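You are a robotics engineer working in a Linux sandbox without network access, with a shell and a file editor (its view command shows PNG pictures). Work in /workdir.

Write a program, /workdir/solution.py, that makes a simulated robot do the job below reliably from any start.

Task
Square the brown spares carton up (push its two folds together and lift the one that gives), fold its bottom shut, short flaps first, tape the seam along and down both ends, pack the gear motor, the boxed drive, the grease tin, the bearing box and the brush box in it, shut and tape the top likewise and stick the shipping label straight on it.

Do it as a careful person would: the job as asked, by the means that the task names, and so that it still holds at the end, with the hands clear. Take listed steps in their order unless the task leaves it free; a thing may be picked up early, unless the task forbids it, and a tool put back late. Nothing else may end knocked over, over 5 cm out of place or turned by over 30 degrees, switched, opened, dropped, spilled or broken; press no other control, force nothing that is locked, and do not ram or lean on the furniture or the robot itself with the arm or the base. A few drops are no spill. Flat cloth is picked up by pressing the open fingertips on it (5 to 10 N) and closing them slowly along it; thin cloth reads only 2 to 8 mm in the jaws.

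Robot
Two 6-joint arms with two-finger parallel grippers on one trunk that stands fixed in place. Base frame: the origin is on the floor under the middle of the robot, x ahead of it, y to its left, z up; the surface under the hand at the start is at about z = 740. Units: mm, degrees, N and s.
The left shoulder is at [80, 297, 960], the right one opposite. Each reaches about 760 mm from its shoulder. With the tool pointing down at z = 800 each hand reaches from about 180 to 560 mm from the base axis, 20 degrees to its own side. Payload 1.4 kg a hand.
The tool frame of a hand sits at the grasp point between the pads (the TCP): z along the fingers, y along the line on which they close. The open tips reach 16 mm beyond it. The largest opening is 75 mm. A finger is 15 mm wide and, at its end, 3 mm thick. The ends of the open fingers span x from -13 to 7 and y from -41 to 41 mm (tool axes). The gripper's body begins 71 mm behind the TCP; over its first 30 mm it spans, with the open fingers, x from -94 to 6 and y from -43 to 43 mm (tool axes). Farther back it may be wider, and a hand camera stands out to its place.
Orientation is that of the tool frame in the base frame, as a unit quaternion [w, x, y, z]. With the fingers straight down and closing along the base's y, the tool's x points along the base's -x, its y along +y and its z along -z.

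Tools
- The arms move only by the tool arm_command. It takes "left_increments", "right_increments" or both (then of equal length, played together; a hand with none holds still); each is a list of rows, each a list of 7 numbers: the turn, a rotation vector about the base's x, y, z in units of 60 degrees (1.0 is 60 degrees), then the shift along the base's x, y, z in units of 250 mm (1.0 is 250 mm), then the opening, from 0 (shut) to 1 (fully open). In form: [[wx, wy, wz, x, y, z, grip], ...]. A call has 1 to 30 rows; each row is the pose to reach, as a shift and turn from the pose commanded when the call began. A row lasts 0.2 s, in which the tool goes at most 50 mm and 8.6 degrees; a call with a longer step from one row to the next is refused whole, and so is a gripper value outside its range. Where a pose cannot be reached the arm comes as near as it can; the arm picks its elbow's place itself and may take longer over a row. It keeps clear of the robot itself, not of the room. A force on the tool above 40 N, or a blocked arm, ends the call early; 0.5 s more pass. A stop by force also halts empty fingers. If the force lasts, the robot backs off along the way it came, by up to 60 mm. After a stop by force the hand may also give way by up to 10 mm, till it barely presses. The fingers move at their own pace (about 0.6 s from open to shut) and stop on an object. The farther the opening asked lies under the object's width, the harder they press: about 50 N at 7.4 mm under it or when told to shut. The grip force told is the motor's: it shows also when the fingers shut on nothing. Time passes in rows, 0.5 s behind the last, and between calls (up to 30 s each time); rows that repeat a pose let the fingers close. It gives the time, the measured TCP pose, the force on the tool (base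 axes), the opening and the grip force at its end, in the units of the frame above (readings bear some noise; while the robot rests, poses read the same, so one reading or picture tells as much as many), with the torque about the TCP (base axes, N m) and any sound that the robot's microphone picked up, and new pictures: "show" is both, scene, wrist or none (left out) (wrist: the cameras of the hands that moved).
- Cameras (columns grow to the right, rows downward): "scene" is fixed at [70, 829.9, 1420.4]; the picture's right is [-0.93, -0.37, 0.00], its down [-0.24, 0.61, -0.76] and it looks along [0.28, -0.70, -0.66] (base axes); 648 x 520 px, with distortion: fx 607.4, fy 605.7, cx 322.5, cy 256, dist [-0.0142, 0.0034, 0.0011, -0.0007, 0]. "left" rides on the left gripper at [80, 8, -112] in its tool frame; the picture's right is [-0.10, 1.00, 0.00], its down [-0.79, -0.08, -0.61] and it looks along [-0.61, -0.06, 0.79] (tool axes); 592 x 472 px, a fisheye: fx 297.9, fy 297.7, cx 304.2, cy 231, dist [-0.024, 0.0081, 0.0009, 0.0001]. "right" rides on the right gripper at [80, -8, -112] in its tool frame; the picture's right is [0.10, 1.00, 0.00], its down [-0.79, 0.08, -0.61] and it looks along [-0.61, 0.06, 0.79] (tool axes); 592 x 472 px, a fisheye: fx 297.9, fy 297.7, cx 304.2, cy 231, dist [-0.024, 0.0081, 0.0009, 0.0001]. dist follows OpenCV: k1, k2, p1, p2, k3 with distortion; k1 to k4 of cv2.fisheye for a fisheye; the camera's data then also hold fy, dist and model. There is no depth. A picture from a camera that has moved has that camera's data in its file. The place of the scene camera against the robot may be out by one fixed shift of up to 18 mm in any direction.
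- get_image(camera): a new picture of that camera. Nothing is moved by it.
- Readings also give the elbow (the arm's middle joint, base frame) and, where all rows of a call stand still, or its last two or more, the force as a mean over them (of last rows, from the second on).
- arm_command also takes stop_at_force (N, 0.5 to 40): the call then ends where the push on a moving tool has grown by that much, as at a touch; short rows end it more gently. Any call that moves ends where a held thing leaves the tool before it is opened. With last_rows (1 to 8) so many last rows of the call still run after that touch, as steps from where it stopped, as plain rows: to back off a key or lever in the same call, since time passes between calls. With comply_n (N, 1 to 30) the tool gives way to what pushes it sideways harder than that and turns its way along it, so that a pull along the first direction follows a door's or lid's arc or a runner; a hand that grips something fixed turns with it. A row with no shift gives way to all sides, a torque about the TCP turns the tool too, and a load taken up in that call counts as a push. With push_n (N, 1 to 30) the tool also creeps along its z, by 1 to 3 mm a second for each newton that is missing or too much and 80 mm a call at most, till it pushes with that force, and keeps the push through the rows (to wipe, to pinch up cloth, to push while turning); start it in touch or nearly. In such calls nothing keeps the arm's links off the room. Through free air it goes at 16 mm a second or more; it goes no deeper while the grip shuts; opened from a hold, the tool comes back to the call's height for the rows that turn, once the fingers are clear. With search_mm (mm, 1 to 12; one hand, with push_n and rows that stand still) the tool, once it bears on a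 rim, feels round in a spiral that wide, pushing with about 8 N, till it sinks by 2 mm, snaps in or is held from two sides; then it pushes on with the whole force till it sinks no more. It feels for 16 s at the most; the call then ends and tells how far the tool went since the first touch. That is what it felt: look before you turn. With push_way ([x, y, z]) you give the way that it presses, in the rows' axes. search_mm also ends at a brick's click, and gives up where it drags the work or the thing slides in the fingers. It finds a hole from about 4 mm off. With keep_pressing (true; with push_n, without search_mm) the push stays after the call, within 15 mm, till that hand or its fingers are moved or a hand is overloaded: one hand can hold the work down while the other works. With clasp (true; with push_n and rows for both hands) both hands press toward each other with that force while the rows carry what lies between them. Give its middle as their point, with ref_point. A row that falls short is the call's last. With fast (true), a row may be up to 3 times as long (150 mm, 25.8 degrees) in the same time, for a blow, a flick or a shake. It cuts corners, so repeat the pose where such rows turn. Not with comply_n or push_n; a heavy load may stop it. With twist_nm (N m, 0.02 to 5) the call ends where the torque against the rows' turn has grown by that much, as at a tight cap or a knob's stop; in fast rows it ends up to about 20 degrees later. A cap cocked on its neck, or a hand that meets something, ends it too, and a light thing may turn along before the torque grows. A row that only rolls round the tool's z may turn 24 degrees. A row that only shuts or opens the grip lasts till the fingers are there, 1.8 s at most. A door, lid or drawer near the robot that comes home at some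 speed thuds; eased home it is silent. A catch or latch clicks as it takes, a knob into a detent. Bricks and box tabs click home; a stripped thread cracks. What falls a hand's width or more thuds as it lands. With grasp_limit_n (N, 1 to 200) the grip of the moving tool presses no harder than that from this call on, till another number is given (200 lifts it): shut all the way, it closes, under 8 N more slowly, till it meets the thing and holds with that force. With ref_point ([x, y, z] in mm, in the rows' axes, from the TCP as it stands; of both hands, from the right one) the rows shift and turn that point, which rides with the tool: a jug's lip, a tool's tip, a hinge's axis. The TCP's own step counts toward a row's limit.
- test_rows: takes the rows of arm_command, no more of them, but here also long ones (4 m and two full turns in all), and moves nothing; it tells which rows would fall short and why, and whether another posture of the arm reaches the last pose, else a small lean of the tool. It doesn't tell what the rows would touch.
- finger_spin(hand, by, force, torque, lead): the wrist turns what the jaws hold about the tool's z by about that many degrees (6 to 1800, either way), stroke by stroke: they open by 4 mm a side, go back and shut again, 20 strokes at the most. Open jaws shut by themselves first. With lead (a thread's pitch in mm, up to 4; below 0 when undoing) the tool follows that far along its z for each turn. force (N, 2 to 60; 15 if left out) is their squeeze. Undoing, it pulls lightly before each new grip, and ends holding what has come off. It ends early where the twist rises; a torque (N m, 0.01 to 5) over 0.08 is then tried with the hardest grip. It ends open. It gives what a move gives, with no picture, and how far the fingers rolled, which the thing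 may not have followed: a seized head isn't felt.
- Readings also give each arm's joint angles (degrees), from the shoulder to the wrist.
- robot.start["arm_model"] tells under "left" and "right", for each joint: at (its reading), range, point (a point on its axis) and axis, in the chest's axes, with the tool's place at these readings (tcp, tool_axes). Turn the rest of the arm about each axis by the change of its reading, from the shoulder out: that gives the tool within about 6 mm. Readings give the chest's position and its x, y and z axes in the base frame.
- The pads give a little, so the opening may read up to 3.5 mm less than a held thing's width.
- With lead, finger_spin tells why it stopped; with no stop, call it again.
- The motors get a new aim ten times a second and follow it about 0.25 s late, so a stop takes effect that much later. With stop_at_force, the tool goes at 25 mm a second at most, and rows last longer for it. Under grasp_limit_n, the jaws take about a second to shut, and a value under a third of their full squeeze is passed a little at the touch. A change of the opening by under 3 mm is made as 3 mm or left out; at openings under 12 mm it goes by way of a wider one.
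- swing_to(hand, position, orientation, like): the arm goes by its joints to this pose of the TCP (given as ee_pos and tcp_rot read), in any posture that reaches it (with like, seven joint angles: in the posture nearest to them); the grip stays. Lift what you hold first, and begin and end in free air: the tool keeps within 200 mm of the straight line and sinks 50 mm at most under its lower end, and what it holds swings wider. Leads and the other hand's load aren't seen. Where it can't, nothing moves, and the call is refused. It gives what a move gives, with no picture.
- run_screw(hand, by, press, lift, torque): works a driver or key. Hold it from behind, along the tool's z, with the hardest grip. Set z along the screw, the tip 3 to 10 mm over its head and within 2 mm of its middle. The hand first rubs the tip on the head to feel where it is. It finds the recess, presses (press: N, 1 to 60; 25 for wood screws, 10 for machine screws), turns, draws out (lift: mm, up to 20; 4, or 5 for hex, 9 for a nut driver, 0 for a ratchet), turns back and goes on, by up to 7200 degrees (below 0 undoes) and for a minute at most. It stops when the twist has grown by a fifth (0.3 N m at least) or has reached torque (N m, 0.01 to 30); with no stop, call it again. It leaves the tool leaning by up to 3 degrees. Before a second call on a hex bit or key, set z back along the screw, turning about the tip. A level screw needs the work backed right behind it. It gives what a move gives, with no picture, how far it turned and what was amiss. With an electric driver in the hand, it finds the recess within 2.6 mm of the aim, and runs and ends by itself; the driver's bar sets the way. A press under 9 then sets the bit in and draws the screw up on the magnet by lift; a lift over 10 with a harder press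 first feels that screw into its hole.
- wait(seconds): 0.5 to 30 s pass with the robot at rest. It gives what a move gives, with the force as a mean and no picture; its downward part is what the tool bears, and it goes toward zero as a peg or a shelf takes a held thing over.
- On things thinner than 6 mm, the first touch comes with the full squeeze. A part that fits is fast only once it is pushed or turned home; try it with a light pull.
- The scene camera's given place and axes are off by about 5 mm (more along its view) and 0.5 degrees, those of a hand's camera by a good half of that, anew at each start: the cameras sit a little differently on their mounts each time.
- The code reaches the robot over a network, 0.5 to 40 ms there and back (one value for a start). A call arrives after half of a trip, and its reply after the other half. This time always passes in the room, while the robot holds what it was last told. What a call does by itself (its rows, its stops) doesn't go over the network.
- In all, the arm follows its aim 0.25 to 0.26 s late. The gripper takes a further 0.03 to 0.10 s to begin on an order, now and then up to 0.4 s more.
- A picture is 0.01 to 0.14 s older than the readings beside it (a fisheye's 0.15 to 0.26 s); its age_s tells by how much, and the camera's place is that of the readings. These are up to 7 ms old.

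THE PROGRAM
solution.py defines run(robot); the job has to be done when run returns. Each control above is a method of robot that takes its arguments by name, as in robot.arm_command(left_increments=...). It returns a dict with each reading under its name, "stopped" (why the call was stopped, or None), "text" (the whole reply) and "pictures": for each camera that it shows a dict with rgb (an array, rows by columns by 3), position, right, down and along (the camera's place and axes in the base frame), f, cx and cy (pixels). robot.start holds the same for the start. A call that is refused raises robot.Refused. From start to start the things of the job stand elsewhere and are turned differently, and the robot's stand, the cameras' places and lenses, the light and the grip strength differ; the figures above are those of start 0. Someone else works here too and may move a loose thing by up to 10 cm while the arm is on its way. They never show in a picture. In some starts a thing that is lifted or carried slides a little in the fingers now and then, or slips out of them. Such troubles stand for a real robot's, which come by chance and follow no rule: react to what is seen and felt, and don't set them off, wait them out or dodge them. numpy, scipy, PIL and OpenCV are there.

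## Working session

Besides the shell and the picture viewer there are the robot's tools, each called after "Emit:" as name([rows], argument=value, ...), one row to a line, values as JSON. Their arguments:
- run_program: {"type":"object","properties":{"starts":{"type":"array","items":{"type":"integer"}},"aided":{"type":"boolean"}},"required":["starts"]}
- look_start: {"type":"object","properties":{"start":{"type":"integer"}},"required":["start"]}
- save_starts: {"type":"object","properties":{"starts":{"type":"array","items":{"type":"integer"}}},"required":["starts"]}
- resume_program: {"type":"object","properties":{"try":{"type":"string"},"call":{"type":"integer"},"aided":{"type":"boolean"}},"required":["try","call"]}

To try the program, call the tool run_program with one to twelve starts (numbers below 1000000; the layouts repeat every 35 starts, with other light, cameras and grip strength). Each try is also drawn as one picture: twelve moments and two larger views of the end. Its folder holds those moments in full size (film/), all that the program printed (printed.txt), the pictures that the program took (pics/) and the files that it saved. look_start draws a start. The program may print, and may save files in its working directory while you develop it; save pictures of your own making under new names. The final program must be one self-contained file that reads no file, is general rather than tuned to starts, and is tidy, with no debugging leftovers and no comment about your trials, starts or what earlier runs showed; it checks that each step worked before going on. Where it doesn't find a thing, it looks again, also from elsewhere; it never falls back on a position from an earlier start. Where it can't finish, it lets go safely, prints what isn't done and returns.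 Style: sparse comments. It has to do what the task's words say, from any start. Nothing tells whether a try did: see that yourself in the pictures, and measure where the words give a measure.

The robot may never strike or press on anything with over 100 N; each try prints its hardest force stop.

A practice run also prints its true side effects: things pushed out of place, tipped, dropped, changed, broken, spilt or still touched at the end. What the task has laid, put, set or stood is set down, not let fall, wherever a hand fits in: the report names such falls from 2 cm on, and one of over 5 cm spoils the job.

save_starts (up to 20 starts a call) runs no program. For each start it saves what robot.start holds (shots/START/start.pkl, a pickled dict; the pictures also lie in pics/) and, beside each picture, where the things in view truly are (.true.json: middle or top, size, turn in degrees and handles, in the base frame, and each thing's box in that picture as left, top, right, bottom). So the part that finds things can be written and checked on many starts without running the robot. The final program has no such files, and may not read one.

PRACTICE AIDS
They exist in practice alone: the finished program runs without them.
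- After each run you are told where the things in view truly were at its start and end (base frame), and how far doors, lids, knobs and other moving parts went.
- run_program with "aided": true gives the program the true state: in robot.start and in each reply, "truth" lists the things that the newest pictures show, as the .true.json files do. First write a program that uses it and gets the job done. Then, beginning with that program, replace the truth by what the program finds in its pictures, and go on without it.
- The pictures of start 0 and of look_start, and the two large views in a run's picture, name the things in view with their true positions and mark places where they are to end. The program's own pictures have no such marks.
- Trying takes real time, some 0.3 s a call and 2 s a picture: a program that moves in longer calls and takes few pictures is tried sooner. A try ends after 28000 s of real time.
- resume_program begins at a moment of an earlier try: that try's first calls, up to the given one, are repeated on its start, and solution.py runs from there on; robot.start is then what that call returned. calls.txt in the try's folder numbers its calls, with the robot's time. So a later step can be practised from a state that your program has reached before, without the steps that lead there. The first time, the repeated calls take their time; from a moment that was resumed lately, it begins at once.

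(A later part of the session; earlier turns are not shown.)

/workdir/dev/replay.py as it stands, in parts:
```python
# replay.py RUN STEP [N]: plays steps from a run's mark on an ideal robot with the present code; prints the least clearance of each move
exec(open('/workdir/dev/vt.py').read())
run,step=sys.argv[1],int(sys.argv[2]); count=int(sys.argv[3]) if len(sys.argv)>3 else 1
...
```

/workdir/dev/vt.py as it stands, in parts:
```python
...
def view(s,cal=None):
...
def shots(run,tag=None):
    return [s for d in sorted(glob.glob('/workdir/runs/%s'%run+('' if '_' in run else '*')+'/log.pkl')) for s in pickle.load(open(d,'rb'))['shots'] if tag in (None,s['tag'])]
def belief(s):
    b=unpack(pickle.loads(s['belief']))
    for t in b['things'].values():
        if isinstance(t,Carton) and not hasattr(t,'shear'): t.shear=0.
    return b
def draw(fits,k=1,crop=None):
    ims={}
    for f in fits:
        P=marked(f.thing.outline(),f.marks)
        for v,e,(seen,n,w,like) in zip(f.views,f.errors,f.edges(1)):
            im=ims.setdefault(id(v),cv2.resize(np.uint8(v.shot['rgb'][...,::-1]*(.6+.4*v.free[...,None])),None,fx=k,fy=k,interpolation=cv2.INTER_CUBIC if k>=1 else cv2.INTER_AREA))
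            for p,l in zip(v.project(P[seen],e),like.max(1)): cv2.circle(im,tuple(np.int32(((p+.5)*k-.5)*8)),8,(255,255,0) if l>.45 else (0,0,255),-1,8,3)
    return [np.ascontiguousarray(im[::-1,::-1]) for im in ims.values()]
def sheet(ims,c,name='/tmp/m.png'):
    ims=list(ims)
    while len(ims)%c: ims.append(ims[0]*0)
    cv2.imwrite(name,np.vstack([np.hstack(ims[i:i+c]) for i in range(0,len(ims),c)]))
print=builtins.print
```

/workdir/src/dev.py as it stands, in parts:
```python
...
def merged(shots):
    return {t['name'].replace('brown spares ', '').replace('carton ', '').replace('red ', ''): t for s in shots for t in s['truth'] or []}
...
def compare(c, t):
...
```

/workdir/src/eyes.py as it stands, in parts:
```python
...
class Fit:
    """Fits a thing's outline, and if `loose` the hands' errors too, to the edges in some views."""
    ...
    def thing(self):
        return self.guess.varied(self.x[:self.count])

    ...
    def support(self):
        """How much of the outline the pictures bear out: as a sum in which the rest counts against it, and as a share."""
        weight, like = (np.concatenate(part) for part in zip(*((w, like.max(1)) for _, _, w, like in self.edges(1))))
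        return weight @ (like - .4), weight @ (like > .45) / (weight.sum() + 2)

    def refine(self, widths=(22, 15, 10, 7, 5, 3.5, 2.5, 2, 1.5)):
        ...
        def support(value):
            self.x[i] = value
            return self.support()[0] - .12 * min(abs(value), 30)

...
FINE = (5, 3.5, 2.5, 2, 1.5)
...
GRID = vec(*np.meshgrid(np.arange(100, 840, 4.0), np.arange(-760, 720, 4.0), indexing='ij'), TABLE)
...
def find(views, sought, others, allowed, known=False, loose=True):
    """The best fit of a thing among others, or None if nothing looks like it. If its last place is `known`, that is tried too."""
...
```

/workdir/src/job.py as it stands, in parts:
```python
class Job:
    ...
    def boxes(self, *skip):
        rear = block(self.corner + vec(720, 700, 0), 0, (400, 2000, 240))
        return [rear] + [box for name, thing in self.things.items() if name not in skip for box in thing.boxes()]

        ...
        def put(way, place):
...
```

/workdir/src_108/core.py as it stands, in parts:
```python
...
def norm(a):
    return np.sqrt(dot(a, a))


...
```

```bash
cd /workdir; f() { sed -e 's/fit [a-z ]*carton [0-9.]*;//' | cut -c1-200; }; for r in 108_start22 110_start22; do echo == $r; awk '/^\[14\]/{p=1} /^\[15\]/{p=0} p' runs/$r/log.txt | grep -v -E "trail|spot" | f; done; for r in 108_start25 110_start25; do echo == $r; awk '/^\[13\]/{p=1} /^\[14\]/{p=0} p' runs/$r/log.txt | grep -v -E "trail|spot" | f; done; for r in 110_start30 110_start32 110_start4; do echo == $r; awk '/^\[11\]/{p=1} /^\[12\]/{p=0} /^\[15\]/{p=1} /^\[16\]/{p=0} p' runs/$r/log.txt | grep -v -E "trail|room" | f; done; head -5 runs/110_start22/calls.txt
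```

```text
== 108_start22
[14] pack the bearing box t=550
  plan left -9.6 [27.9 22.4  6.1 26.9  4.9] [-12.2   0.2   5.3  -7.1   0.7   4.   -4.4   0.1  -0.4  17.8 -22.5   5.5]
  lifted 41.9 [ 0.3 -0.3 -4.2]
  down [-0.5 -2.5  1.4]
      seen moved [0. 1.] 0 cart(5,-7,-2) sh1 [-37.   0. -37.  -0.] | c[447.  76. 792.] az91 tip180 lean0 w[88.7] lt=-35 rb=89 rt=-35
     bearing box [-31.  58.  21.] -88.0 plan [-31.  65.] {'tilt': 0}
== 110_start22
[14] pack the bearing box t=535
  plan left -11.7 [24.4 23.5  4.  23.3  5.1] [-15.7   0.    0.9  -5.1   1.    7.1  -6.2   0.3  -0.4  34.8 -18.6   5.2]
  lifted 41.9 [-0.2 -0.8 -5. ]
  down [ 8.3 -9.4 21.8]
      seen moved [-0.  0.] 0 cart(5,-8,-2) sh0 [-37.  -0. -37.  -0.] | c[446.  77. 792.] az92 tip180 lean0 w[89.8] lt=-35 rb=89 rt=-35
     bearing box [-46.  55.  28.] -88.0 plan [-35.  67.] {'tilt': 90}
== 108_start25
[13] pack the grease tin t=487
  plan right -9.4 [24.7 22.3  6.4 10.8  4.8] [-17.9  -0.    3.    1.9  -1.2   9.8   8.1   0.1   0.1  32.8  17.4   2.6]
  lifted 49.0 [-2.6  0.8 -6.2]
  down [-0.1  2.1  1.6]
      seen moved [-1. -1.] 0 cart(4,0,0) sh-0 [-37.   1. -37.  -0.] | c[381.   1. 792.] az90 tip180 lean0 w[90.0] lb=89 lt=-35 rt=-35
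     grease tin [-30. -67.  27.] -76.0 plan [-33. -72.] {'tilt': 0}
== 110_start25
[13] pack the grease tin t=478
  plan right -8.5 [23.1 20.6  6.6  8.5  5. ] [-11.    0.    5.4  -5.1  -2.8   1.4   6.4   0.3   0.2  33.3  14.    4.2]
    find grease tin 0.74 0.18 0.00;  UNSPOTTED moved [0. 0.] 0 grea(-5,-17,0)
  lifted 48.3 [-1.9  1.  -7.3]
  down [ 7.7  9.1 23.3]
      seen moved [-1. -2.] 0 cart(5,0,0) sh-0 [-37.   1. -36.  -0.] | c[383.   0. 792.] az91 tip180 lean0 w[90.7] lb=89 lt=-35 rt=-35
     grease tin [-50. -53.  32.] -89.0 plan [-31. -79.] {'tilt': 88}
== 110_start30
[11] pack the gear motor t=437
  plan right -3.1 [ 22.9  27.2  11.3   6.8 960. ] [-6.5  0.  -6.3  3.1  6.  -0.3 -9.1 -0.1  0.4 33.9  8.2  0. ]
  spot moved [  1. -10.] 7 gear(-4,-2,1)
  spot moved [-25.  -1.] -171 gear(-29,-4,10)
AGAIN t=446 pack the gear motor the gear motor has moved ['pack:1880', 'carry:1840', 'confirm:1070']
  plan right -3.2 [ 25.3  27.5  11.    6.9 960. ] [-8.3 -0.  -5.9  3.8  6.9 -0.  -9.3 -0.1  0.2 33.4 22.1  0. ]
  spot moved [-4. -1.] 0 gear(-33,-4,10)
  spot moved [ 0. -1.] -1 gear(-33,-5,9)
  lifted 37.8 [-0.6  0.2 -9.7]
  down [-6.  -1.1 -2.1]
      seen moved [1. 2.] 0 cart(1,8,1) sh0 [-36.   0. -36.  -1.] | c[394.  -5. 792.] az89 tip180 lean-0 w[89.6] lb=89 lt=-35 rt=-35
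     gear motor [ 20. -10.  26.] -174.0 plan [ 36. -54.] {'tilt': 4}
[15] pack the brush box t=628
  plan left -2.4 [42.8 16.5 11.  29.3  5.1] [ 0.7 -0.   3.4  4.1  4.4  0.1 -5.8  0.2 -0.  31.   7.2  0.2]
  spot moved [1. 4.] 2 brus(-12,13,1)
  spot moved [0. 0.] 0 brus(-12,13,1)
  lifted 35.0 [-0.6 -0.2 -3.9]
  down [ 6.2 -2.3 28.9]
      seen moved [-0. -1.] 0 cart(2,6,1) sh1 [-37.  -0. -36.  -1.] | c[390.  -8. 792.] az88 tip180 lean0 w[89.6] lt=-35 rb=89 rt=-35
     brush box [-22.   0.  15.] -177.0 plan [-31.   4.] {'tilt': 0}
== 110_start32
[11] pack the gear motor t=410
  plan right -3.1 [ 12.2  28.   11.1   6.  960. ] [-8.1  0.  -6.   2.7  6.7 -0.2 -9.5 -0.1  0.4 30.3  9.6  0. ]
  spot moved [ -4. -16.] 2 gear(-8,-13,2)
  spot moved [1. 1.] -1 gear(-7,-13,1)
  lifted 37.8 [ 1.3  1.4 -9.1]
  down [-4.9  0.3 -4.2]
      seen moved [ 1. -2.] 0 cart(-3,-4,0) sh2 [-37.   1. -37.  -2.] | c[394.   2. 792.] az90 tip180 lean-0 w[89.0] lb=89 lt=-35 rt=-35
     gear motor [ 28. -63.  27.] 8.0 plan [ 36. -55.] {'tilt': 0}
[15] pack the brush box t=541
  plan left -29.2 [-17.1  26.   11.1  31.    4.8] [ 20.   -0.    3.6   1.9   2.7 -14.   -5.9   0.1   0.3  13.  -22.7   5.3]
  relay 6.7 0 [329.9  35.7  -0.1]
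  spot moved [3. 5.] 2 brus(-9,9,1)
  spot moved [ 3. -7.] -2 brus(-6,2,0)
  lifted 35.1 [-0.9 -0.8  2.7]
  down [-0.6  0.2  0.1]
  plan left -5.6 [30.8 18.2 11.1 31.6  5. ] [ 20.   -0.1   4.3  -0.7  -0.3 -10.8  -5.4   0.3   0.2   0.6 -24.7   6. ]
  spot moved [-4. -4.] -1 brus(-18,-3,-1)
  spot moved [4. 3.] 1 brus(-15,0,-1)
  lifted 35.1 [-1.8 -0.9 -2.9]
  down [ 3.9 -2.6 19.2]
      seen moved [-1. -0.] 0 cart(-2,-2,0) sh1 [-36.   0. -36.  -1.] | c[395.   3. 792.] az90 tip180 lean0 w[89.0] lt=-35 rb=89 rt=-35
     brush box [-23.   3.  24.] -175.0 plan [-30.  -1.] {'tilt': 45}
== 110_start4
[11] pack the gear motor t=418
  plan right -3.1 [ 17.5  27.1  11.   10.  960. ] [ -6.1  -0.   -3.7   4.8   1.4   0.  -11.1  -0.2   0.2  10.1  21.    0.1]
  spot moved [ 0. -9.] -1 gear(-11,-6,0)
  spot moved [1. 3.] 0 gear(-10,-3,0)
  lifted 39.8 [  0.8   0.5 -11.6]
  down [-5.4  1.6 -1.7]
      seen moved [2. 1.] 0 cart(1,0,0) sh0 [-36.   0. -37.  -2.] | c[403.  -1. 792.] az91 tip180 lean-0 w[89.8] lb=89 lt=-35 rt=-35
     gear motor [ 28. -42.  27.] -179.0 plan [ 38. -53.] {'tilt': 0}
[15] pack the brush box t=578
  plan left -43.3 [-30.9  11.1  11.   32.5   7.1] [-25.    0.2   6.1   2.1   2.2  15.6  -3.9   0.    0.2   6.5 -19.5   5.3]
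  turn 14.8 right 0.0
      seen moved [-3.  6.] 1 cart(4,-1,0) sh1 [-37.   0. -37.  -2.] | c[ 398. -125.  792.] az92 tip180 lean0 w[89.8] lb=89 lt=-35 rt=-35
     bearing box [-27.  70.  21.] -86.0 plan [-31. 207.] {'tilt': 0}
  relay 3.7 -10 [330.   16.5  26. ]
    find brush box 0.70 0.13 0.81;  spot moved [4. 1.] 3 brus(-3,4,1)
    find brush box 0.66 0.03 0.88;  spot moved [5. 4.] 0 brus(2,8,1)
  lifted 35.9 [-2.  -0.5 -6.8]
  down [-1.2  0.7  0.2]
  turn 14.8 right -1.5
      seen moved [-3. -4.] -2 cart(3,0,0) sh1 [-36.   1. -37.  -2.] | c[395.  -5. 792.] az88 tip180 lean-0 w[89.8] lb=89 lt=-35 rt=-35
     bearing box [-27.  71.  21.] -90.0 plan [-28.  75.] {'tilt': 0}
  plan left -2.3 [36.2 19.1 11.  31.4  9.7] [-2.3 -0.   4.7  5.2  2.6 -0.1 -4.8  0.3  0.1 27.1 -6.2  0. ]
  spot moved [-2. -0.] 2 brus(-2,5,-1)
  spot moved [-0.  0.] 0 brus(-3,5,0)
  lifted 35.4 [-1.2 -0.3 -4.9]
  down [ 6.1 -2.5 19. ]
      seen moved [-0. -0.] 0 cart(2,0,0) sh0 [-37.   1. -37.  -1.] | c[395.  -4. 792.] az88 tip180 lean-0 w[89.8] lt=-35 rb=89 rt=-35
     brush box [-19.  -0.  15.] -179.0 plan [-29.   5.] {'tilt': 0}
1 2.0 s arm_command
2 2.0 s get_image
3 2.1 s get_image
4 3.3 s arm_command
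5 3.3 s get_image
```

```bash
cd /workdir; cat > /tmp/t30.py <<'EOF'
exec(open('/workdir/dev/vt.py').read())
def NOTE(*a): print('   ',*['%.2f'%x if isinstance(x,(float,np.floating)) else x for x in a])
ims=[]
for run,name,t0,t1 in (('110_start30','gear motor',440,450),('110_start26','grease tin',525,552),('110_start25','grease tin',478,495)):
  for s in shots(run):
    if t0<s['time']<=t1+1 and s['tag'].startswith('confirm'):
        v=view(s); b=belief(s); old=b['things'][name]; oth=[x for k,t in b['things'].items() if k!=name for x in t.boxes()]
        print(run,s['time'],compare(old,merged([s])))
        f0=Fit([v],old.put(old.centre,old.az),(30,30,15),True,oth).refine((15,10,7)+FINE); print('   own',f0.support(),f0.thing.centre-old.centre,f0.thing.az-old.az)
        f=find([v],old.put(old.centre,old.az),oth,norm(GRID-old.centre)<130,True)
        if f: print('   best',f.support(),f.value,f.thing.centre-old.centre,f.thing.az-old.az)
        ims+=draw([f or f0])
sheet([i[:360,60:540] for i in ims[:8]],4)
EOF
python3 /tmp/t30.py
```

```text
110_start30 443.6 gear(-5,8,-6)
   own (np.float64(23.349831630224777), np.float64(0.7486606370393027)) [  1.4 -10.1   0. ] 6.737231681303868
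    find gear motor 0.75 0.77 0.24
   best (np.float64(23.34685189040128), np.float64(0.748664352659563)) 1.5151833627265492 [  1.4 -10.3   0. ] 6.888671292667988
110_start30 445.9 gear(-4,-2,1)
   own (np.float64(19.33432611411741), np.float64(0.65402973930979)) [ 3.8  1.9 -0.6] -0.2066152347798056
    find gear motor 0.65 0.77 0.29
   best (np.float64(12.728485010846965), np.float64(0.6461313902547449)) 1.4156789719274134 [-25.   -1.4  -0.6] 188.63421962371268
110_start30 448.9 gear(-29,-4,10)
   own (np.float64(16.791151118482645), np.float64(0.6771606531634755)) [-4.5 -0.6  3.1] 0.1910512760207439
    find gear motor 0.68 0.73 0.28
   best (np.float64(16.756501315743588), np.float64(0.6771684034174211)) 1.402504716665102 [-4.3 -0.8  3.1] 360.2403554485267
110_start26 529.9 grea(-15,-6,0)
   own (np.float64(0.254931589001571), np.float64(0.3157175461252887)) [-4.  -4.7  0. ] 1.6288285014503998
    find grease tin 0.34 0.08 0.00
110_start26 551.1 grea(-13,-27,0)
   own (np.float64(11.87099962821019), np.float64(0.9473475466971761)) [3.  2.  5.8] 2.5369740817415476
    find grease tin 0.95 0.08 0.00
110_start25 484.6 grea(-2,9,0)
   own (np.float64(-8.019555004700049), np.float64(0.13921561974336522)) [-0.9 -0.2  0. ] -2.659287189693927
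    find grease tin 0.95 0.17 0.00
   best (np.float64(17.453306344286407), np.float64(0.9473057668248541)) 1.1190091650525458 [ -2.8 -26.2   0. ] 8.125088751680678
110_start25 486.9 grea(-5,-17,0)
   own (np.float64(12.87179249678334), np.float64(0.738979367117055)) [0.9 9.7 6.9] -2.175788536897187
    find grease tin 0.74 0.18 0.00
```

View /tmp/m.png

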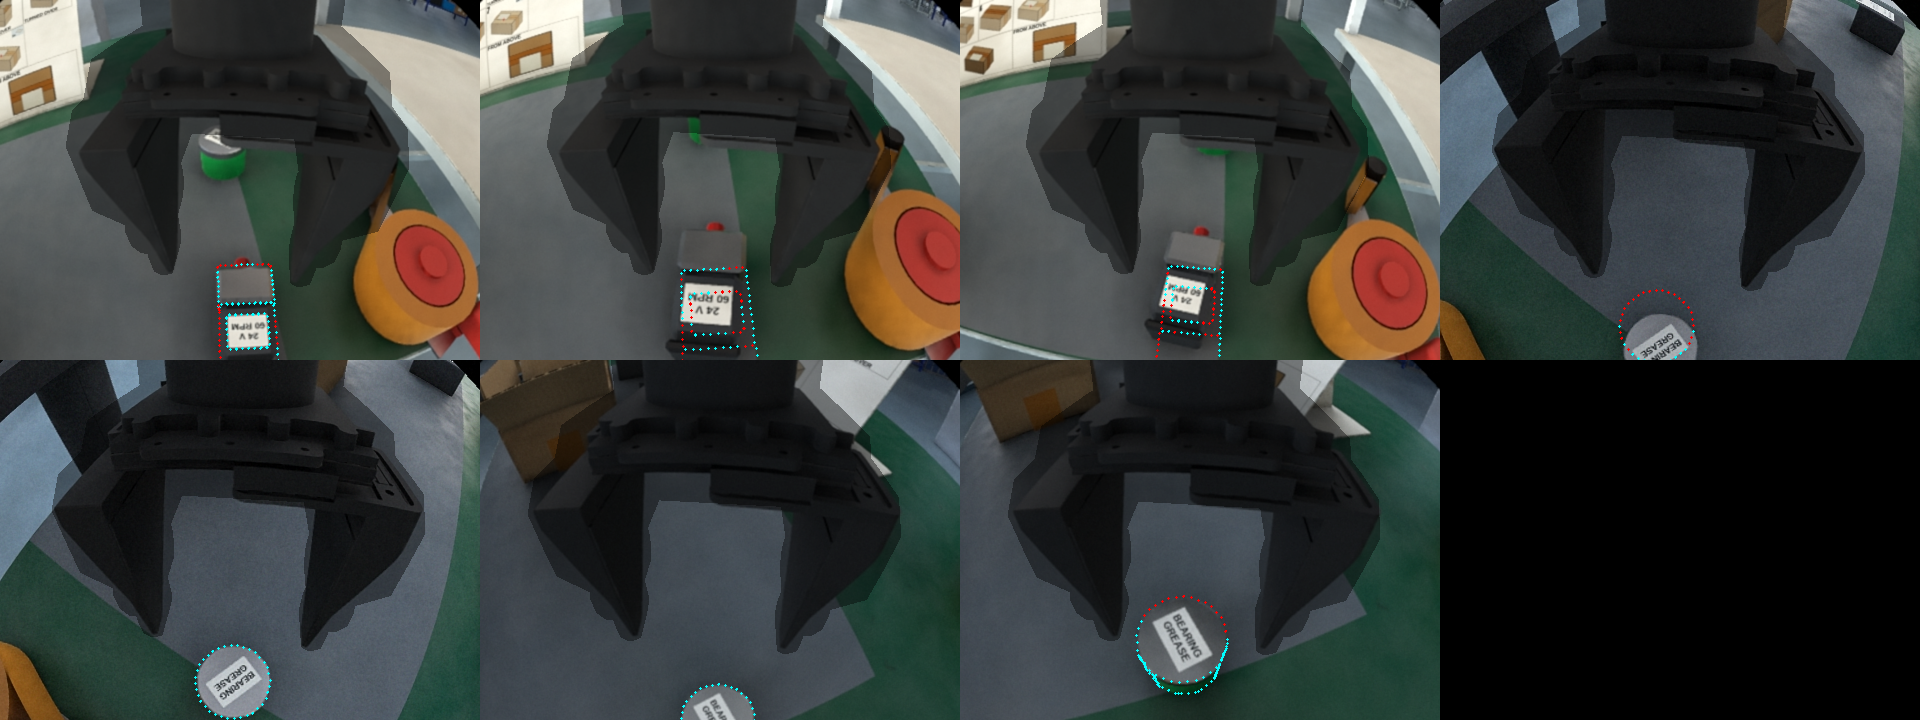

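```bash
cd /workdir/src; wc -l *.py; cat core.py
```

```text
   237 arms.py
   230 core.py
   157 dev.py
   326 eyes.py
  1004 job.py
    11 mk.py
   157 world.py
  2122 total
"""Set up the brown spares carton, tape its bottom, pack it, tape its top and label it."""
import re
from contextlib import suppress
from copy import copy
from functools import partial
from itertools import product

import cv2
import numpy as np
from scipy.linalg import block_diag
from scipy.spatial.transform import Rotation

X, Y, Z = EYE = np.eye(3)
HANDS = ('left', 'right')
SIDE = {'left': 1, 'right': -1}
OTHER = {'left': 'right', 'right': 'left'}
TABLE = 740.0
TIP = 16.0
LIMITS = np.array([[-148, 173], [-88, 118], [24, 175], [-88, 88], [2, 178], [-118, 118]], float)
STIFFNESS = np.array([80, 80, 80, 10, 10, 10.0])  # N m per radian


class Failed(Exception):
    """A step did not work."""


class Moved(Failed):
    """A thing has been seen in another place than the one that was planned for."""


# Geometry. Most of these functions take whole batches.

def vec(*a):
    return np.stack(np.broadcast_arrays(*a), -1).astype(float)


def dot(a, b):
    return (a * b).sum(-1)


def norm(a):
    return np.sqrt(dot(a, a))


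def unit(a):
    return a / np.maximum(norm(a), 1e-9)[..., None]


def sin(deg):
    return np.sin(np.radians(deg))


def cos(deg):
    return np.cos(np.radians(deg))


def heading(deg):
    return vec(cos(deg), sin(deg), 0)


def azimuth(a):
    return np.degrees(np.arctan2(a[..., 1], a[..., 0]))


def wrap(deg, period=360):
    return (deg + period / 2) % period - period / 2


def rot(axis, deg):
    w = unit(axis) * np.radians(deg)[..., None]
    return Rotation.from_rotvec(w.reshape(-1, 3)).as_matrix().reshape(*w.shape, 3)


def turn_between(A, B):
    """The rotation vector, in degrees, that takes A to B."""
    return Rotation.from_matrix(B @ np.swapaxes(A, -1, -2)).as_rotvec(degrees=True)


def apply(R, a):
    return dot(R, np.asarray(a)[..., None, :])


def frame(z, x):
    """Tool axes with the fingers along z and the camera's side toward x."""
    z = unit(z)
    x = unit(x - dot(x, z)[..., None] * z)
    x, z = np.broadcast_arrays(x, z)
    return np.stack([x, np.cross(z, x), z], -1)


def aimed(az, tilt, roll=0):
    """Fingers leaning from straight down toward az; with no roll the camera is underneath."""
    return rot(Z, az) @ rot(-Y, tilt) @ frame(-Z, -X) @ rot(Z, roll)


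def search(score, lo, hi, size=240, rounds=7, first=None):
    """Maximises a batched score within bounds."""
    rng = np.random.default_rng(1)
    lo, hi = np.asarray(lo, float), np.asarray(hi, float)
    x = rng.uniform(lo, hi, (3 * size, len(lo)))
    if first is not None:
        x = np.vstack([first, x])
    s = score(x)
    for k in range(rounds):
        best = np.argsort(-s)[:size // 12]
        step = (hi - lo) * .1 * .04 ** (k / rounds)
        new = np.clip(x[rng.choice(best, size)] + step * rng.normal(size=(size, len(lo))), lo, hi)
        x, s = np.vstack([x[best], new]), np.concatenate([s[best], score(new)])
    return x[np.argmax(s)], s.max()


# The arms' kinematics and shape.

def joint_room(q):
    return np.minimum((q - LIMITS[:, 0]) * (1, 1, .5, 1, 1, 1), LIMITS[:, 1] - q).min(-1)


def joints_for(hand, p, R):
    """Joint angles for a tool pose, and the degrees left to the nearest stop (below 0: out of reach)."""
    s, x, z = SIDE[hand], R[..., 0], R[..., 2]
    w = p - 166.3 * z - 44 * x - vec(60, 300 * s, 960)
    az = azimuth(w)
    e = heading(az)
    pitch = wrap(np.degrees(np.arctan2(dot(z, e), z[..., 2])) - 135) + 135
    r, h = dot(w, e) - 20 - 74 * sin(pitch), w[..., 2] - 74 * cos(pitch)
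    c = (r * r + h * h - 264 ** 2 - 252.25 ** 2) / (2 * 264 * 252.25)
    bend = np.degrees(np.arccos(np.clip(c, -1, 1)))
    q2 = np.degrees(np.arctan2(r, h) - np.arctan2(252.25 * sin(bend), 264 + 252.25 * cos(bend)))
    out = np.degrees(np.arcsin(np.clip(dot(z, heading(az + 90)), -1, 1)))
    x0 = cos(pitch)[..., None] * e - sin(pitch)[..., None] * Z
    roll = np.degrees(np.arctan2(dot(x, np.cross(z, x0)), dot(x, x0)))
    q = vec(-s * az, q2, bend + 13.76, pitch - q2 - bend - 13.76, 90 + s * out, -s * roll)
    return q, joint_room(q) - 100 * np.maximum(c - 1, 0)


def chain(hand, q):
    """Tool pose, and the six joints' points and axes, at the joint angles q."""
    s = SIDE[hand]
    q1, q2, q3, q4, q5, q6 = np.moveaxis(q, -1, 0)[..., None]
    e, n = heading(-s * q1[..., 0]), heading(90 - s * q1[..., 0])

    def way(t):
        return sin(t) * e + cos(t) * Z

    pitch = q2 + q3 + q4
    base = vec(60, 300 * s, 960) + 0 * e
    shoulder = base + 20 * e
    elbow = shoulder + 264 * way(q2)
    wrist = elbow + 252.25 * way(q2 + q3 - 13.76)
    w, x0 = wrist + 74 * way(pitch), way(pitch + 90)
    z = sin(q5) * way(pitch) - s * cos(q5) * n
    R = frame(z, cos(q6) * x0 - s * sin(q6) * np.cross(z, x0))
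    points = np.stack([base, shoulder, elbow, wrist, w, w], -2)
    return w + 44 * R[..., 0] + 166.3 * z, R, points, np.stack([-s * Z + 0 * e, n, n, n, -s * x0, -s * z], -2)


def pressing(hand, p, R, *loads):
    """The pose to command so that the soft arm rests at (p, R) while it exerts the loads (force, point)."""
    q, room = joints_for(hand, p, R)
    if room < -5:
        return p, R
    points, axes = chain(hand, q)[2:]
    torque = sum(dot(axes, np.cross(at - points, force)) for force, at in loads) / 1000
    return chain(hand, q + np.degrees(torque / STIFFNESS))[:2]


PALM = np.array([(x, y, -77, 12) for x in (-84, -57, -30, -3) for y in (-33, -11, 11, 33)]
                + [(-44, 0, z, 31) for z in (-110, -140, -170)] + [(-80, 0, -96, 15), (91, -8, -124, 22), (91, 8, -124, 22)]
                + [(x, 0, -122, 12) for x in (0, 22, 44, 66)], float)
FINGER = np.array([(x, r, z, r) for z, r, xs in ((14, 2, (-6, 5)), (2, 3.5, (-17, -7, 4)), (-12, 6, (-28, -14, 1)),
                                                 (-28, 8, (-42, -22, -1)), (-48, 11, (-80, -55, -30, -4))) for x in xs], float)


def hand_balls(opening, fingers=True):
    """The gripper as balls (x, y, z, radius) in the tool's axes."""
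    one = FINGER + (0, opening / 2, 0, 0)
    return np.vstack([one, one * (1, -1, 1, 1), PALM]) if fingers else PALM


def arm_balls(hand, q, balls):
    """Centres and radii of the given balls, which ride on the tool, and of those of the arm."""
    p, R, at, axes = chain(hand, q)
    up = -SIDE[hand] * axes[..., 4, :]
    shoulder, elbow, wrist, w = (at[..., k, :] for k in (1, 2, 3, 4))
    links = [(w + t * up, 31) for t in (15, -15, -45, -70)] + [(wrist + t * axes[..., 3, :], 33) for t in (-15, 15)]
    links += [(wrist + t * (elbow - wrist), 37) for t in np.linspace(.15, 1, 6)]
    links += [(elbow + t * (shoulder - elbow), 42) for t in (.2, .4, .6)]
    centres = np.concatenate([p[..., None, :] + balls[:, :3] @ np.swapaxes(R, -1, -2), np.stack([c for c, _ in links], -2)], -2)
    return centres, np.concatenate([balls[:, 3], [r for _, r in links]])


def block(centre, az, size):
    """An upright box on the table, as middle, axes and half sizes."""
    return vec(centre[0], centre[1], TABLE + size[2] / 2), rot(Z, az), np.array(size) / 2


def gaps(centres, radii, boxes):
    """The distance from each ball to the nearest box."""
    flat = centres.reshape(-1, 3).astype(np.float32)
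    least = np.full(len(flat), 999, np.float32)
    for middle, axes, half in boxes:
        d = np.abs(np.float32(axes.T) @ flat.T - np.float32(middle @ axes)[:, None]) - np.float32(half)[:, None]
        least = np.minimum(least, np.sqrt((np.maximum(d, 0) ** 2).sum(0)) + np.minimum(d.max(0), 0))
    return least.reshape(centres.shape[:-1]) - radii


def link_box(a, b, r):
    return (a + b) / 2, frame(b - a, X if abs(unit(b - a)[0]) < .9 else Y), vec(r, r, norm(b - a) / 2 + r / 2)


def arm_boxes(hand, p, R, opening):
    at, axes = chain(hand, joints_for(hand, p, R)[0])[2:]
    up = -SIDE[hand] * axes[4]
    parts = [((x, s * (opening / 2 + y), z), (dx, y, dz)) for s in (1, -1)
             for x, y, z, dx, dz in ((-5, 3.5, 7, 12, 9), (-15, 7, -12, 22, 10), (-40, 13, -46, 47, 24))]
    parts += [((-44, 0, -78), (51, 45, 10)), ((-44, 0, -140), (30, 30, 56)), ((46, 0, -124), (62, 24, 18))]
    return [(p + R @ vec(*c), R, vec(*half)) for c, half in parts] + [
        link_box(at[4] + 15 * up, at[4] - 74 * up, 34), link_box(at[2], at[3], 36), link_box(at[1], at[2], 40)]


TOP = (vec(400, 0, TABLE - 200), EYE, vec(1500, 1500, 200))
TRUNK = [(vec(60, 300 * s, 850), EYE, vec(50, 50, 115)) for s in (1, -1)] + [
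    (vec(-80, 0, 1100), EYE, vec(55, 50, 400)), (vec(0, 0, 750), EYE, vec(162, 460, 112))]


def ease(hand, p, R, balls, boxes, joints=True):
    """How well poses can be taken: the least of the joints' room in degrees and the clearance in millimetres."""
    q, room = joints_for(hand, p, R)
    clear = gaps(*arm_balls(hand, q, balls), boxes).min(-1)
    return np.minimum(room, clear) if joints else clear
```

```bash
cd /workdir/src; cat arms.py
```

```text
CAMERA = {h: vec(80, 8 * SIDE[h], -112) for h in HANDS}


def tipped(point, R, grip=0):
    """The waypoint that puts the fingertips at a point."""
    return point - TIP * R[..., 2], R, grip


def pushing(hand, point, R, force, grip=0):
    return (*pressing(hand, *tipped(point, R)[:2], (force, point)), grip)


def between(A, B, f):
    w = turn_between(A, B)
    return rot(w, f * norm(w)) @ A


class Calibration:
    """By how much each arm's six joints and its camera's place are off their readings, as learnt from views of the carton."""
    WOBBLE = vec(.8, .8, .8, 3.5, 3.5, 3.5)  # what is left over in a single posture: turn and shift

    def __init__(self):
        self.offsets = np.zeros((2, 9))
        self.doubt = np.diag(np.tile((1.5, 1.2, 1.2, 2, 2, 2.2, 2, 2, 2), 2) ** 2)

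    def true(self, hand, p, R):
        return chain(hand, joints_for(hand, p, R)[0] + self.offsets[HANDS.index(hand), :6])[:2]

    def command(self, hand, p, R, grip):
        q = joints_for(hand, p, R)[0] - self.offsets[HANDS.index(hand), :6]
        return *chain(hand, np.clip(q, *LIMITS.T))[:2], grip

    def placed(self, shot, hand, read):
        """A picture with its camera's true place, and how an error in the offsets would turn and shift the hand."""
        i = HANDS.index(hand)
        p, R, points, axes = chain(hand, joints_for(hand, *read)[0] + self.offsets[i, :6])
        slopes, turn = np.zeros((6, 2, 9)), R @ read[1].T
        slopes[:, i] = np.block([[axes.T, 0 * R], [np.radians(np.cross(axes, p - points).T), R]])
        return dict(shot, position=p + turn @ (shot['position'] - read[0]) + R @ self.offsets[i, 6:], pivot=p, slopes=slopes.reshape(6, -1),
                    axes=turn @ np.column_stack([shot['right'], shot['down'], shot['along']]), calibration=self)

    def expected(self, views):
        """The covariance of the views' errors."""
        slopes = np.vstack([view.shot['slopes'] for view in views])
        return slopes @ self.doubt @ slopes.T + np.diag(np.tile(self.WOBBLE, len(views)) ** 2)

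    def learn(self, fit):
        before, after = self.expected(fit.views), np.linalg.inv(fit.certainty)[fit.count:, fit.count:]
        gain = self.doubt @ np.vstack([view.shot['slopes'] for view in fit.views]).T @ np.linalg.inv(before)
        self.offsets = self.offsets + (gain @ fit.errors.ravel()).reshape(2, 9)
        self.doubt = self.doubt - gain @ (before - after) @ gain.T + .01 * np.eye(18)


class Arms:
    """Moves the arms through waypoints (place, axes, grip) and keeps their readings."""

    def __init__(self, robot):
        self.robot, self.read, self.calibration = robot, dict(robot.start), Calibration()
        self.sent = {h: (*self.reading(h), min(1, self.opening(h) / 75)) for h in HANDS}
        self.adrift = False  # whether the robot may hold another pose than the one that was sent

    def reading(self, hand):
        R = Rotation.from_quat(np.roll(self.read[hand + '_tcp_rot'], -1)).as_matrix()
        return np.array(self.read[hand + '_ee_pos'], float), R

    def pose(self, hand):
        return self.calibration.true(hand, *self.reading(hand))

    def aim(self, hand):
        p, R, grip = self.sent[hand]
        return *self.calibration.true(hand, p, R), grip

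    def tip(self, hand):
        p, R = self.pose(hand)
        return p + TIP * R[:, 2]

    def trail(self, hand):
        return self.aim(hand)[0] - self.pose(hand)[0]

    def opening(self, hand):
        return self.read[hand + '_opening']

    def ask(self, control, **args):
        try:
            reply = getattr(self.robot, control)(**args)
        except self.robot.Refused as refusal:
            raise Failed(str(refusal)) from refusal
        self.read.update(reply)
        return reply

    def picture(self, hand):
        shot = self.ask('get_image', camera=hand)['pictures'][hand]
        return dict(self.calibration.placed(shot, hand, self.reading(hand)), hand=hand, poses={h: (*self.pose(h), self.opening(h)) for h in HANDS})

    def rows(self, ways, speed, turn):
        rows = {h: [self.sent[h]] for h in ways}
        for i in range(max(map(len, ways.values()))):
            legs = {h: (rows[h][-1], self.calibration.command(h, *way[min(i, len(way) - 1)])) for h, way in ways.items()}
            need = max(max(norm(b[0] - a[0]) / speed, norm(turn_between(a[1], b[1])) / turn) for a, b in legs.values())
            n = max(1, int(np.ceil(need * 5 - 1e-6)))
            for h, (a, b) in legs.items():
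                rows[h] += [(a[0] + (b[0] - a[0]) * k / n, between(a[1], b[1], k / n), b[2]) for k in range(1, n + 1)]
        return {h: r[1:] for h, r in rows.items()}

    def move(self, ways, speed=120, turn=35, hold=0, **options):
        """Plays a list of waypoints for each named hand."""
        rows = {h: r + r[-1:] * hold for h, r in self.rows(ways, speed, turn).items()}
        for i in range(0, len(next(iter(rows.values()))), 30):
            args = {h + '_increments': [[*map(float, turn_between(self.sent[h][1], R) / 60), *map(float, (p - self.sent[h][0]) / 250), float(grip)]
                                        for p, R, grip in r[i:i + 30]] for h, r in rows.items()}
            reply = self.ask('arm_command', **args, **options)
            stop, short = reply['stopped'], np.array(re.findall(r'short by ([\d.]+) mm and ([\d.]+) degrees', reply['text']), float)
            for h, r in rows.items():
                self.sent[h] = (*self.reading(h), r[i:i + 30][-1][2]) if stop else r[i:i + 30][-1]
            lost = re.search(r'row (\d+) \((\w+) hand\): the held thing left', stop or '')
            if lost and self.sent[lost[2]][2] > 0:  # open jaws hold nothing that could be lost
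                rest = {h: [(*self.calibration.true(h, p, R), grip) for p, R, grip in r[i + int(lost[1]) - 1:]] for h, r in rows.items()}
                return self.move(rest, speed, turn, **options)
            self.adrift |= bool(stop or short.size)
            if stop or (short.reshape(-1, 2) > (8, 4)).any():
                self.settle()
                raise Failed(stop or 'a pose is out of reach')

    def settle(self):
        """Makes the poses that the robot holds known ones again."""
        for h in HANDS if self.adrift else ():
            self.sent[h] = (*self.reading(h), self.sent[h][2])
            with suppress(Failed):
                self.ask('swing_to', hand=h, position=self.read[h + '_ee_pos'], orientation=self.read[h + '_tcp_rot'], like=self.read[h + '_joint angles'])
        self.adrift = False

    def both(self, pairs, **how):
        return self.move(dict(zip(HANDS, zip(*pairs))), **how)

    def lag(self, hand, most):
        """By how much the joints trail their command, as far as a force of `most` explains it."""
        q = joints_for(hand, *self.pose(hand))[0]
        lag = joints_for(hand, *self.aim(hand)[:2])[0] - q
        points, axes = chain(hand, q)[2:]
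        give = np.cross(axes, self.tip(hand) - points) / 1000 / STIFFNESS[:, None]
        force = np.linalg.lstsq(give, np.radians(lag), rcond=None)[0]
        return lag * min(1, most / max(norm(force), 1e-6))

    def track(self, goals, within=4, tries=3, most=16, speed=60):
        """Takes hands to waypoints against a load, leading each by what it lags. Tells how far off they stay."""
        for _ in range(tries):
            self.move({h: [(*chain(h, joints_for(h, p, R)[0] + self.lag(h, most))[:2], grip)] for h, (p, R, grip) in goals.items()}, speed=speed)
            off = max(norm(self.tip(h) - p - TIP * R[:, 2]) for h, (p, R, _) in goals.items())
            if off < within:
                break
        return off

    def grip(self, hand, grip, hold=2, **options):
        self.move({hand: [(*self.aim(hand)[:2], grip)]}, hold=hold, **options)
        return self.opening(hand)

    def shift(self, hand, by, **how):
        p, R, grip = self.aim(hand)
        self.move({hand: [(p + by, R, grip)]}, **how)

    def route(self, hand, goal, balls, boxes):
        """Joint angles along a clear way to the goal."""
        a, b = joints_for(hand, *self.aim(hand)[:2])[0], joints_for(hand, *goal[:2])[0]
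        t = np.linspace(0, 1, 25)
        bumps = np.stack([np.interp(t, (0, .2, .8, 1), y) for y in ((0, 1, 0, 0), (0, 0, 1, 0))], 1)

        def joints(x):
            return a + t[:, None] * (b - a) + bumps @ x.reshape(-1, 2, 6)

        ends = gaps(*arm_balls(hand, np.stack([a, b]), balls), boxes).min(-1) - 2
        wanted = np.minimum(35, np.minimum(ends[0] + 120 * t, ends[1] + 120 * (1 - t)))

        def lack(q):
            room, clear = joint_room(q), gaps(*arm_balls(hand, q, balls), boxes).min(-1)
            return np.maximum(np.maximum(wanted - clear, 4 * (min(3, room[0, 0], room[0, -1]) - room)), 0).max(-1)

        def score(x):
            q = joints(x)
            return -lack(q) - .03 * norm(np.diff(q, axis=1) * (3, 3, 3, 1.5, 1.5, .7)).sum(-1)

        x = np.zeros(12)
        if lack(joints(x))[0] > 3:
            span = np.tile((25, 45, 45, 40, 30, 40), 2)
            x = search(score, -span, span, size=96, rounds=8, first=x)[0]
            if lack(joints(x))[0] > 25:
                raise Failed('no clear way for the %s hand' % hand)
        return joints(x)[0]

    def travel(self, goals, boxes, loads=None, speed=220):
        """Takes hands through free air to their waypoints, together where they stay well apart."""
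        self.settle()
        ways = {}
        for hand, goal in goals.items():
            other = OTHER[hand]
            p, R, grip = goals[other] if other in ways else self.aim(other)
            balls = hand_balls(75 * max(goal[2], self.aim(hand)[2]))
            balls = np.vstack([balls, loads[hand]]) if loads and hand in loads else balls
            q = self.route(hand, goal, balls, [TOP] + TRUNK + boxes + arm_boxes(other, p, R, 75 * grip))
            ways[hand] = q, balls
        if len(ways) == 2:
            (a, ra), (b, rb) = (arm_balls(h, *ways[h]) for h in HANDS)
            if (norm(a[:, :, None] - b[:, None]) - ra[:, None] - rb).min() > 40:
                return self.follow({h: w[0] for h, w in ways.items()}, goals, speed)
        for hand, (q, _) in ways.items():
            self.follow({hand: q}, goals, speed)

    def follow(self, joints, goals, speed):
        t = np.linspace(0, 24, 241)
        joints = {h: np.stack([np.interp(t, range(25), j) for j in q.T], 1) for h, q in joints.items()}
        poses = {h: chain(h, q)[:2] for h, q in joints.items()}
        time = np.max([(norm(np.diff(p, axis=0)) / speed, norm(turn_between(R[:-1], R[1:])) / 39, np.abs(np.diff(joints[h], axis=0)).max(1) / 58)
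                       for h, (p, R) in poses.items()], (0, 1))
        time = np.concatenate([[0], np.cumsum(time)])
        at = np.searchsorted(time, np.linspace(0, time[-1], int(time[-1] * 5) + 2)[1:-1])
        self.move({h: [(p[i], R[i], goals[h][2]) for i in at] + [goals[h]] for h, (p, R) in poses.items()}, speed=245, turn=42)

    def viewpoint(self, hand, target, boxes, az, tilt, far, other=None, grip=0):
        """A waypoint whose camera sees the target from about that direction and distance."""
        p, R, g = other or self.aim(OTHER[hand])
        boxes = [TOP] + TRUNK + boxes + arm_boxes(OTHER[hand], p, R, 75 * g)
        now = joints_for(hand, *self.aim(hand)[:2])[0]

        def poses(x):
            V = aimed(az + x[:, 0], tilt + x[:, 1], x[:, 2])
            R = V @ rot(Y, 19)
            return target - (far + x[:, 3:]) * V[..., 2] - apply(R, CAMERA[hand]), R

        def score(x):
            q, room = joints_for(hand, *poses(x))
            clear = gaps(*arm_balls(hand, q, hand_balls(75 * grip)), boxes).min(-1)
            cost = .1 * np.abs(x[:, 0]) + .3 * np.abs(x[:, 1]) + .05 * np.abs(x[:, 3]) + .05 * np.abs(q - now).max(-1)
            return 3 * np.minimum(np.minimum(room - 5, clear - 35), 0) - cost

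        p, R = poses(search(score, (-60, -20, -180, -100), (60, 20, 180, 100), size=120)[0][None])
        return p[0], R[0], grip
```

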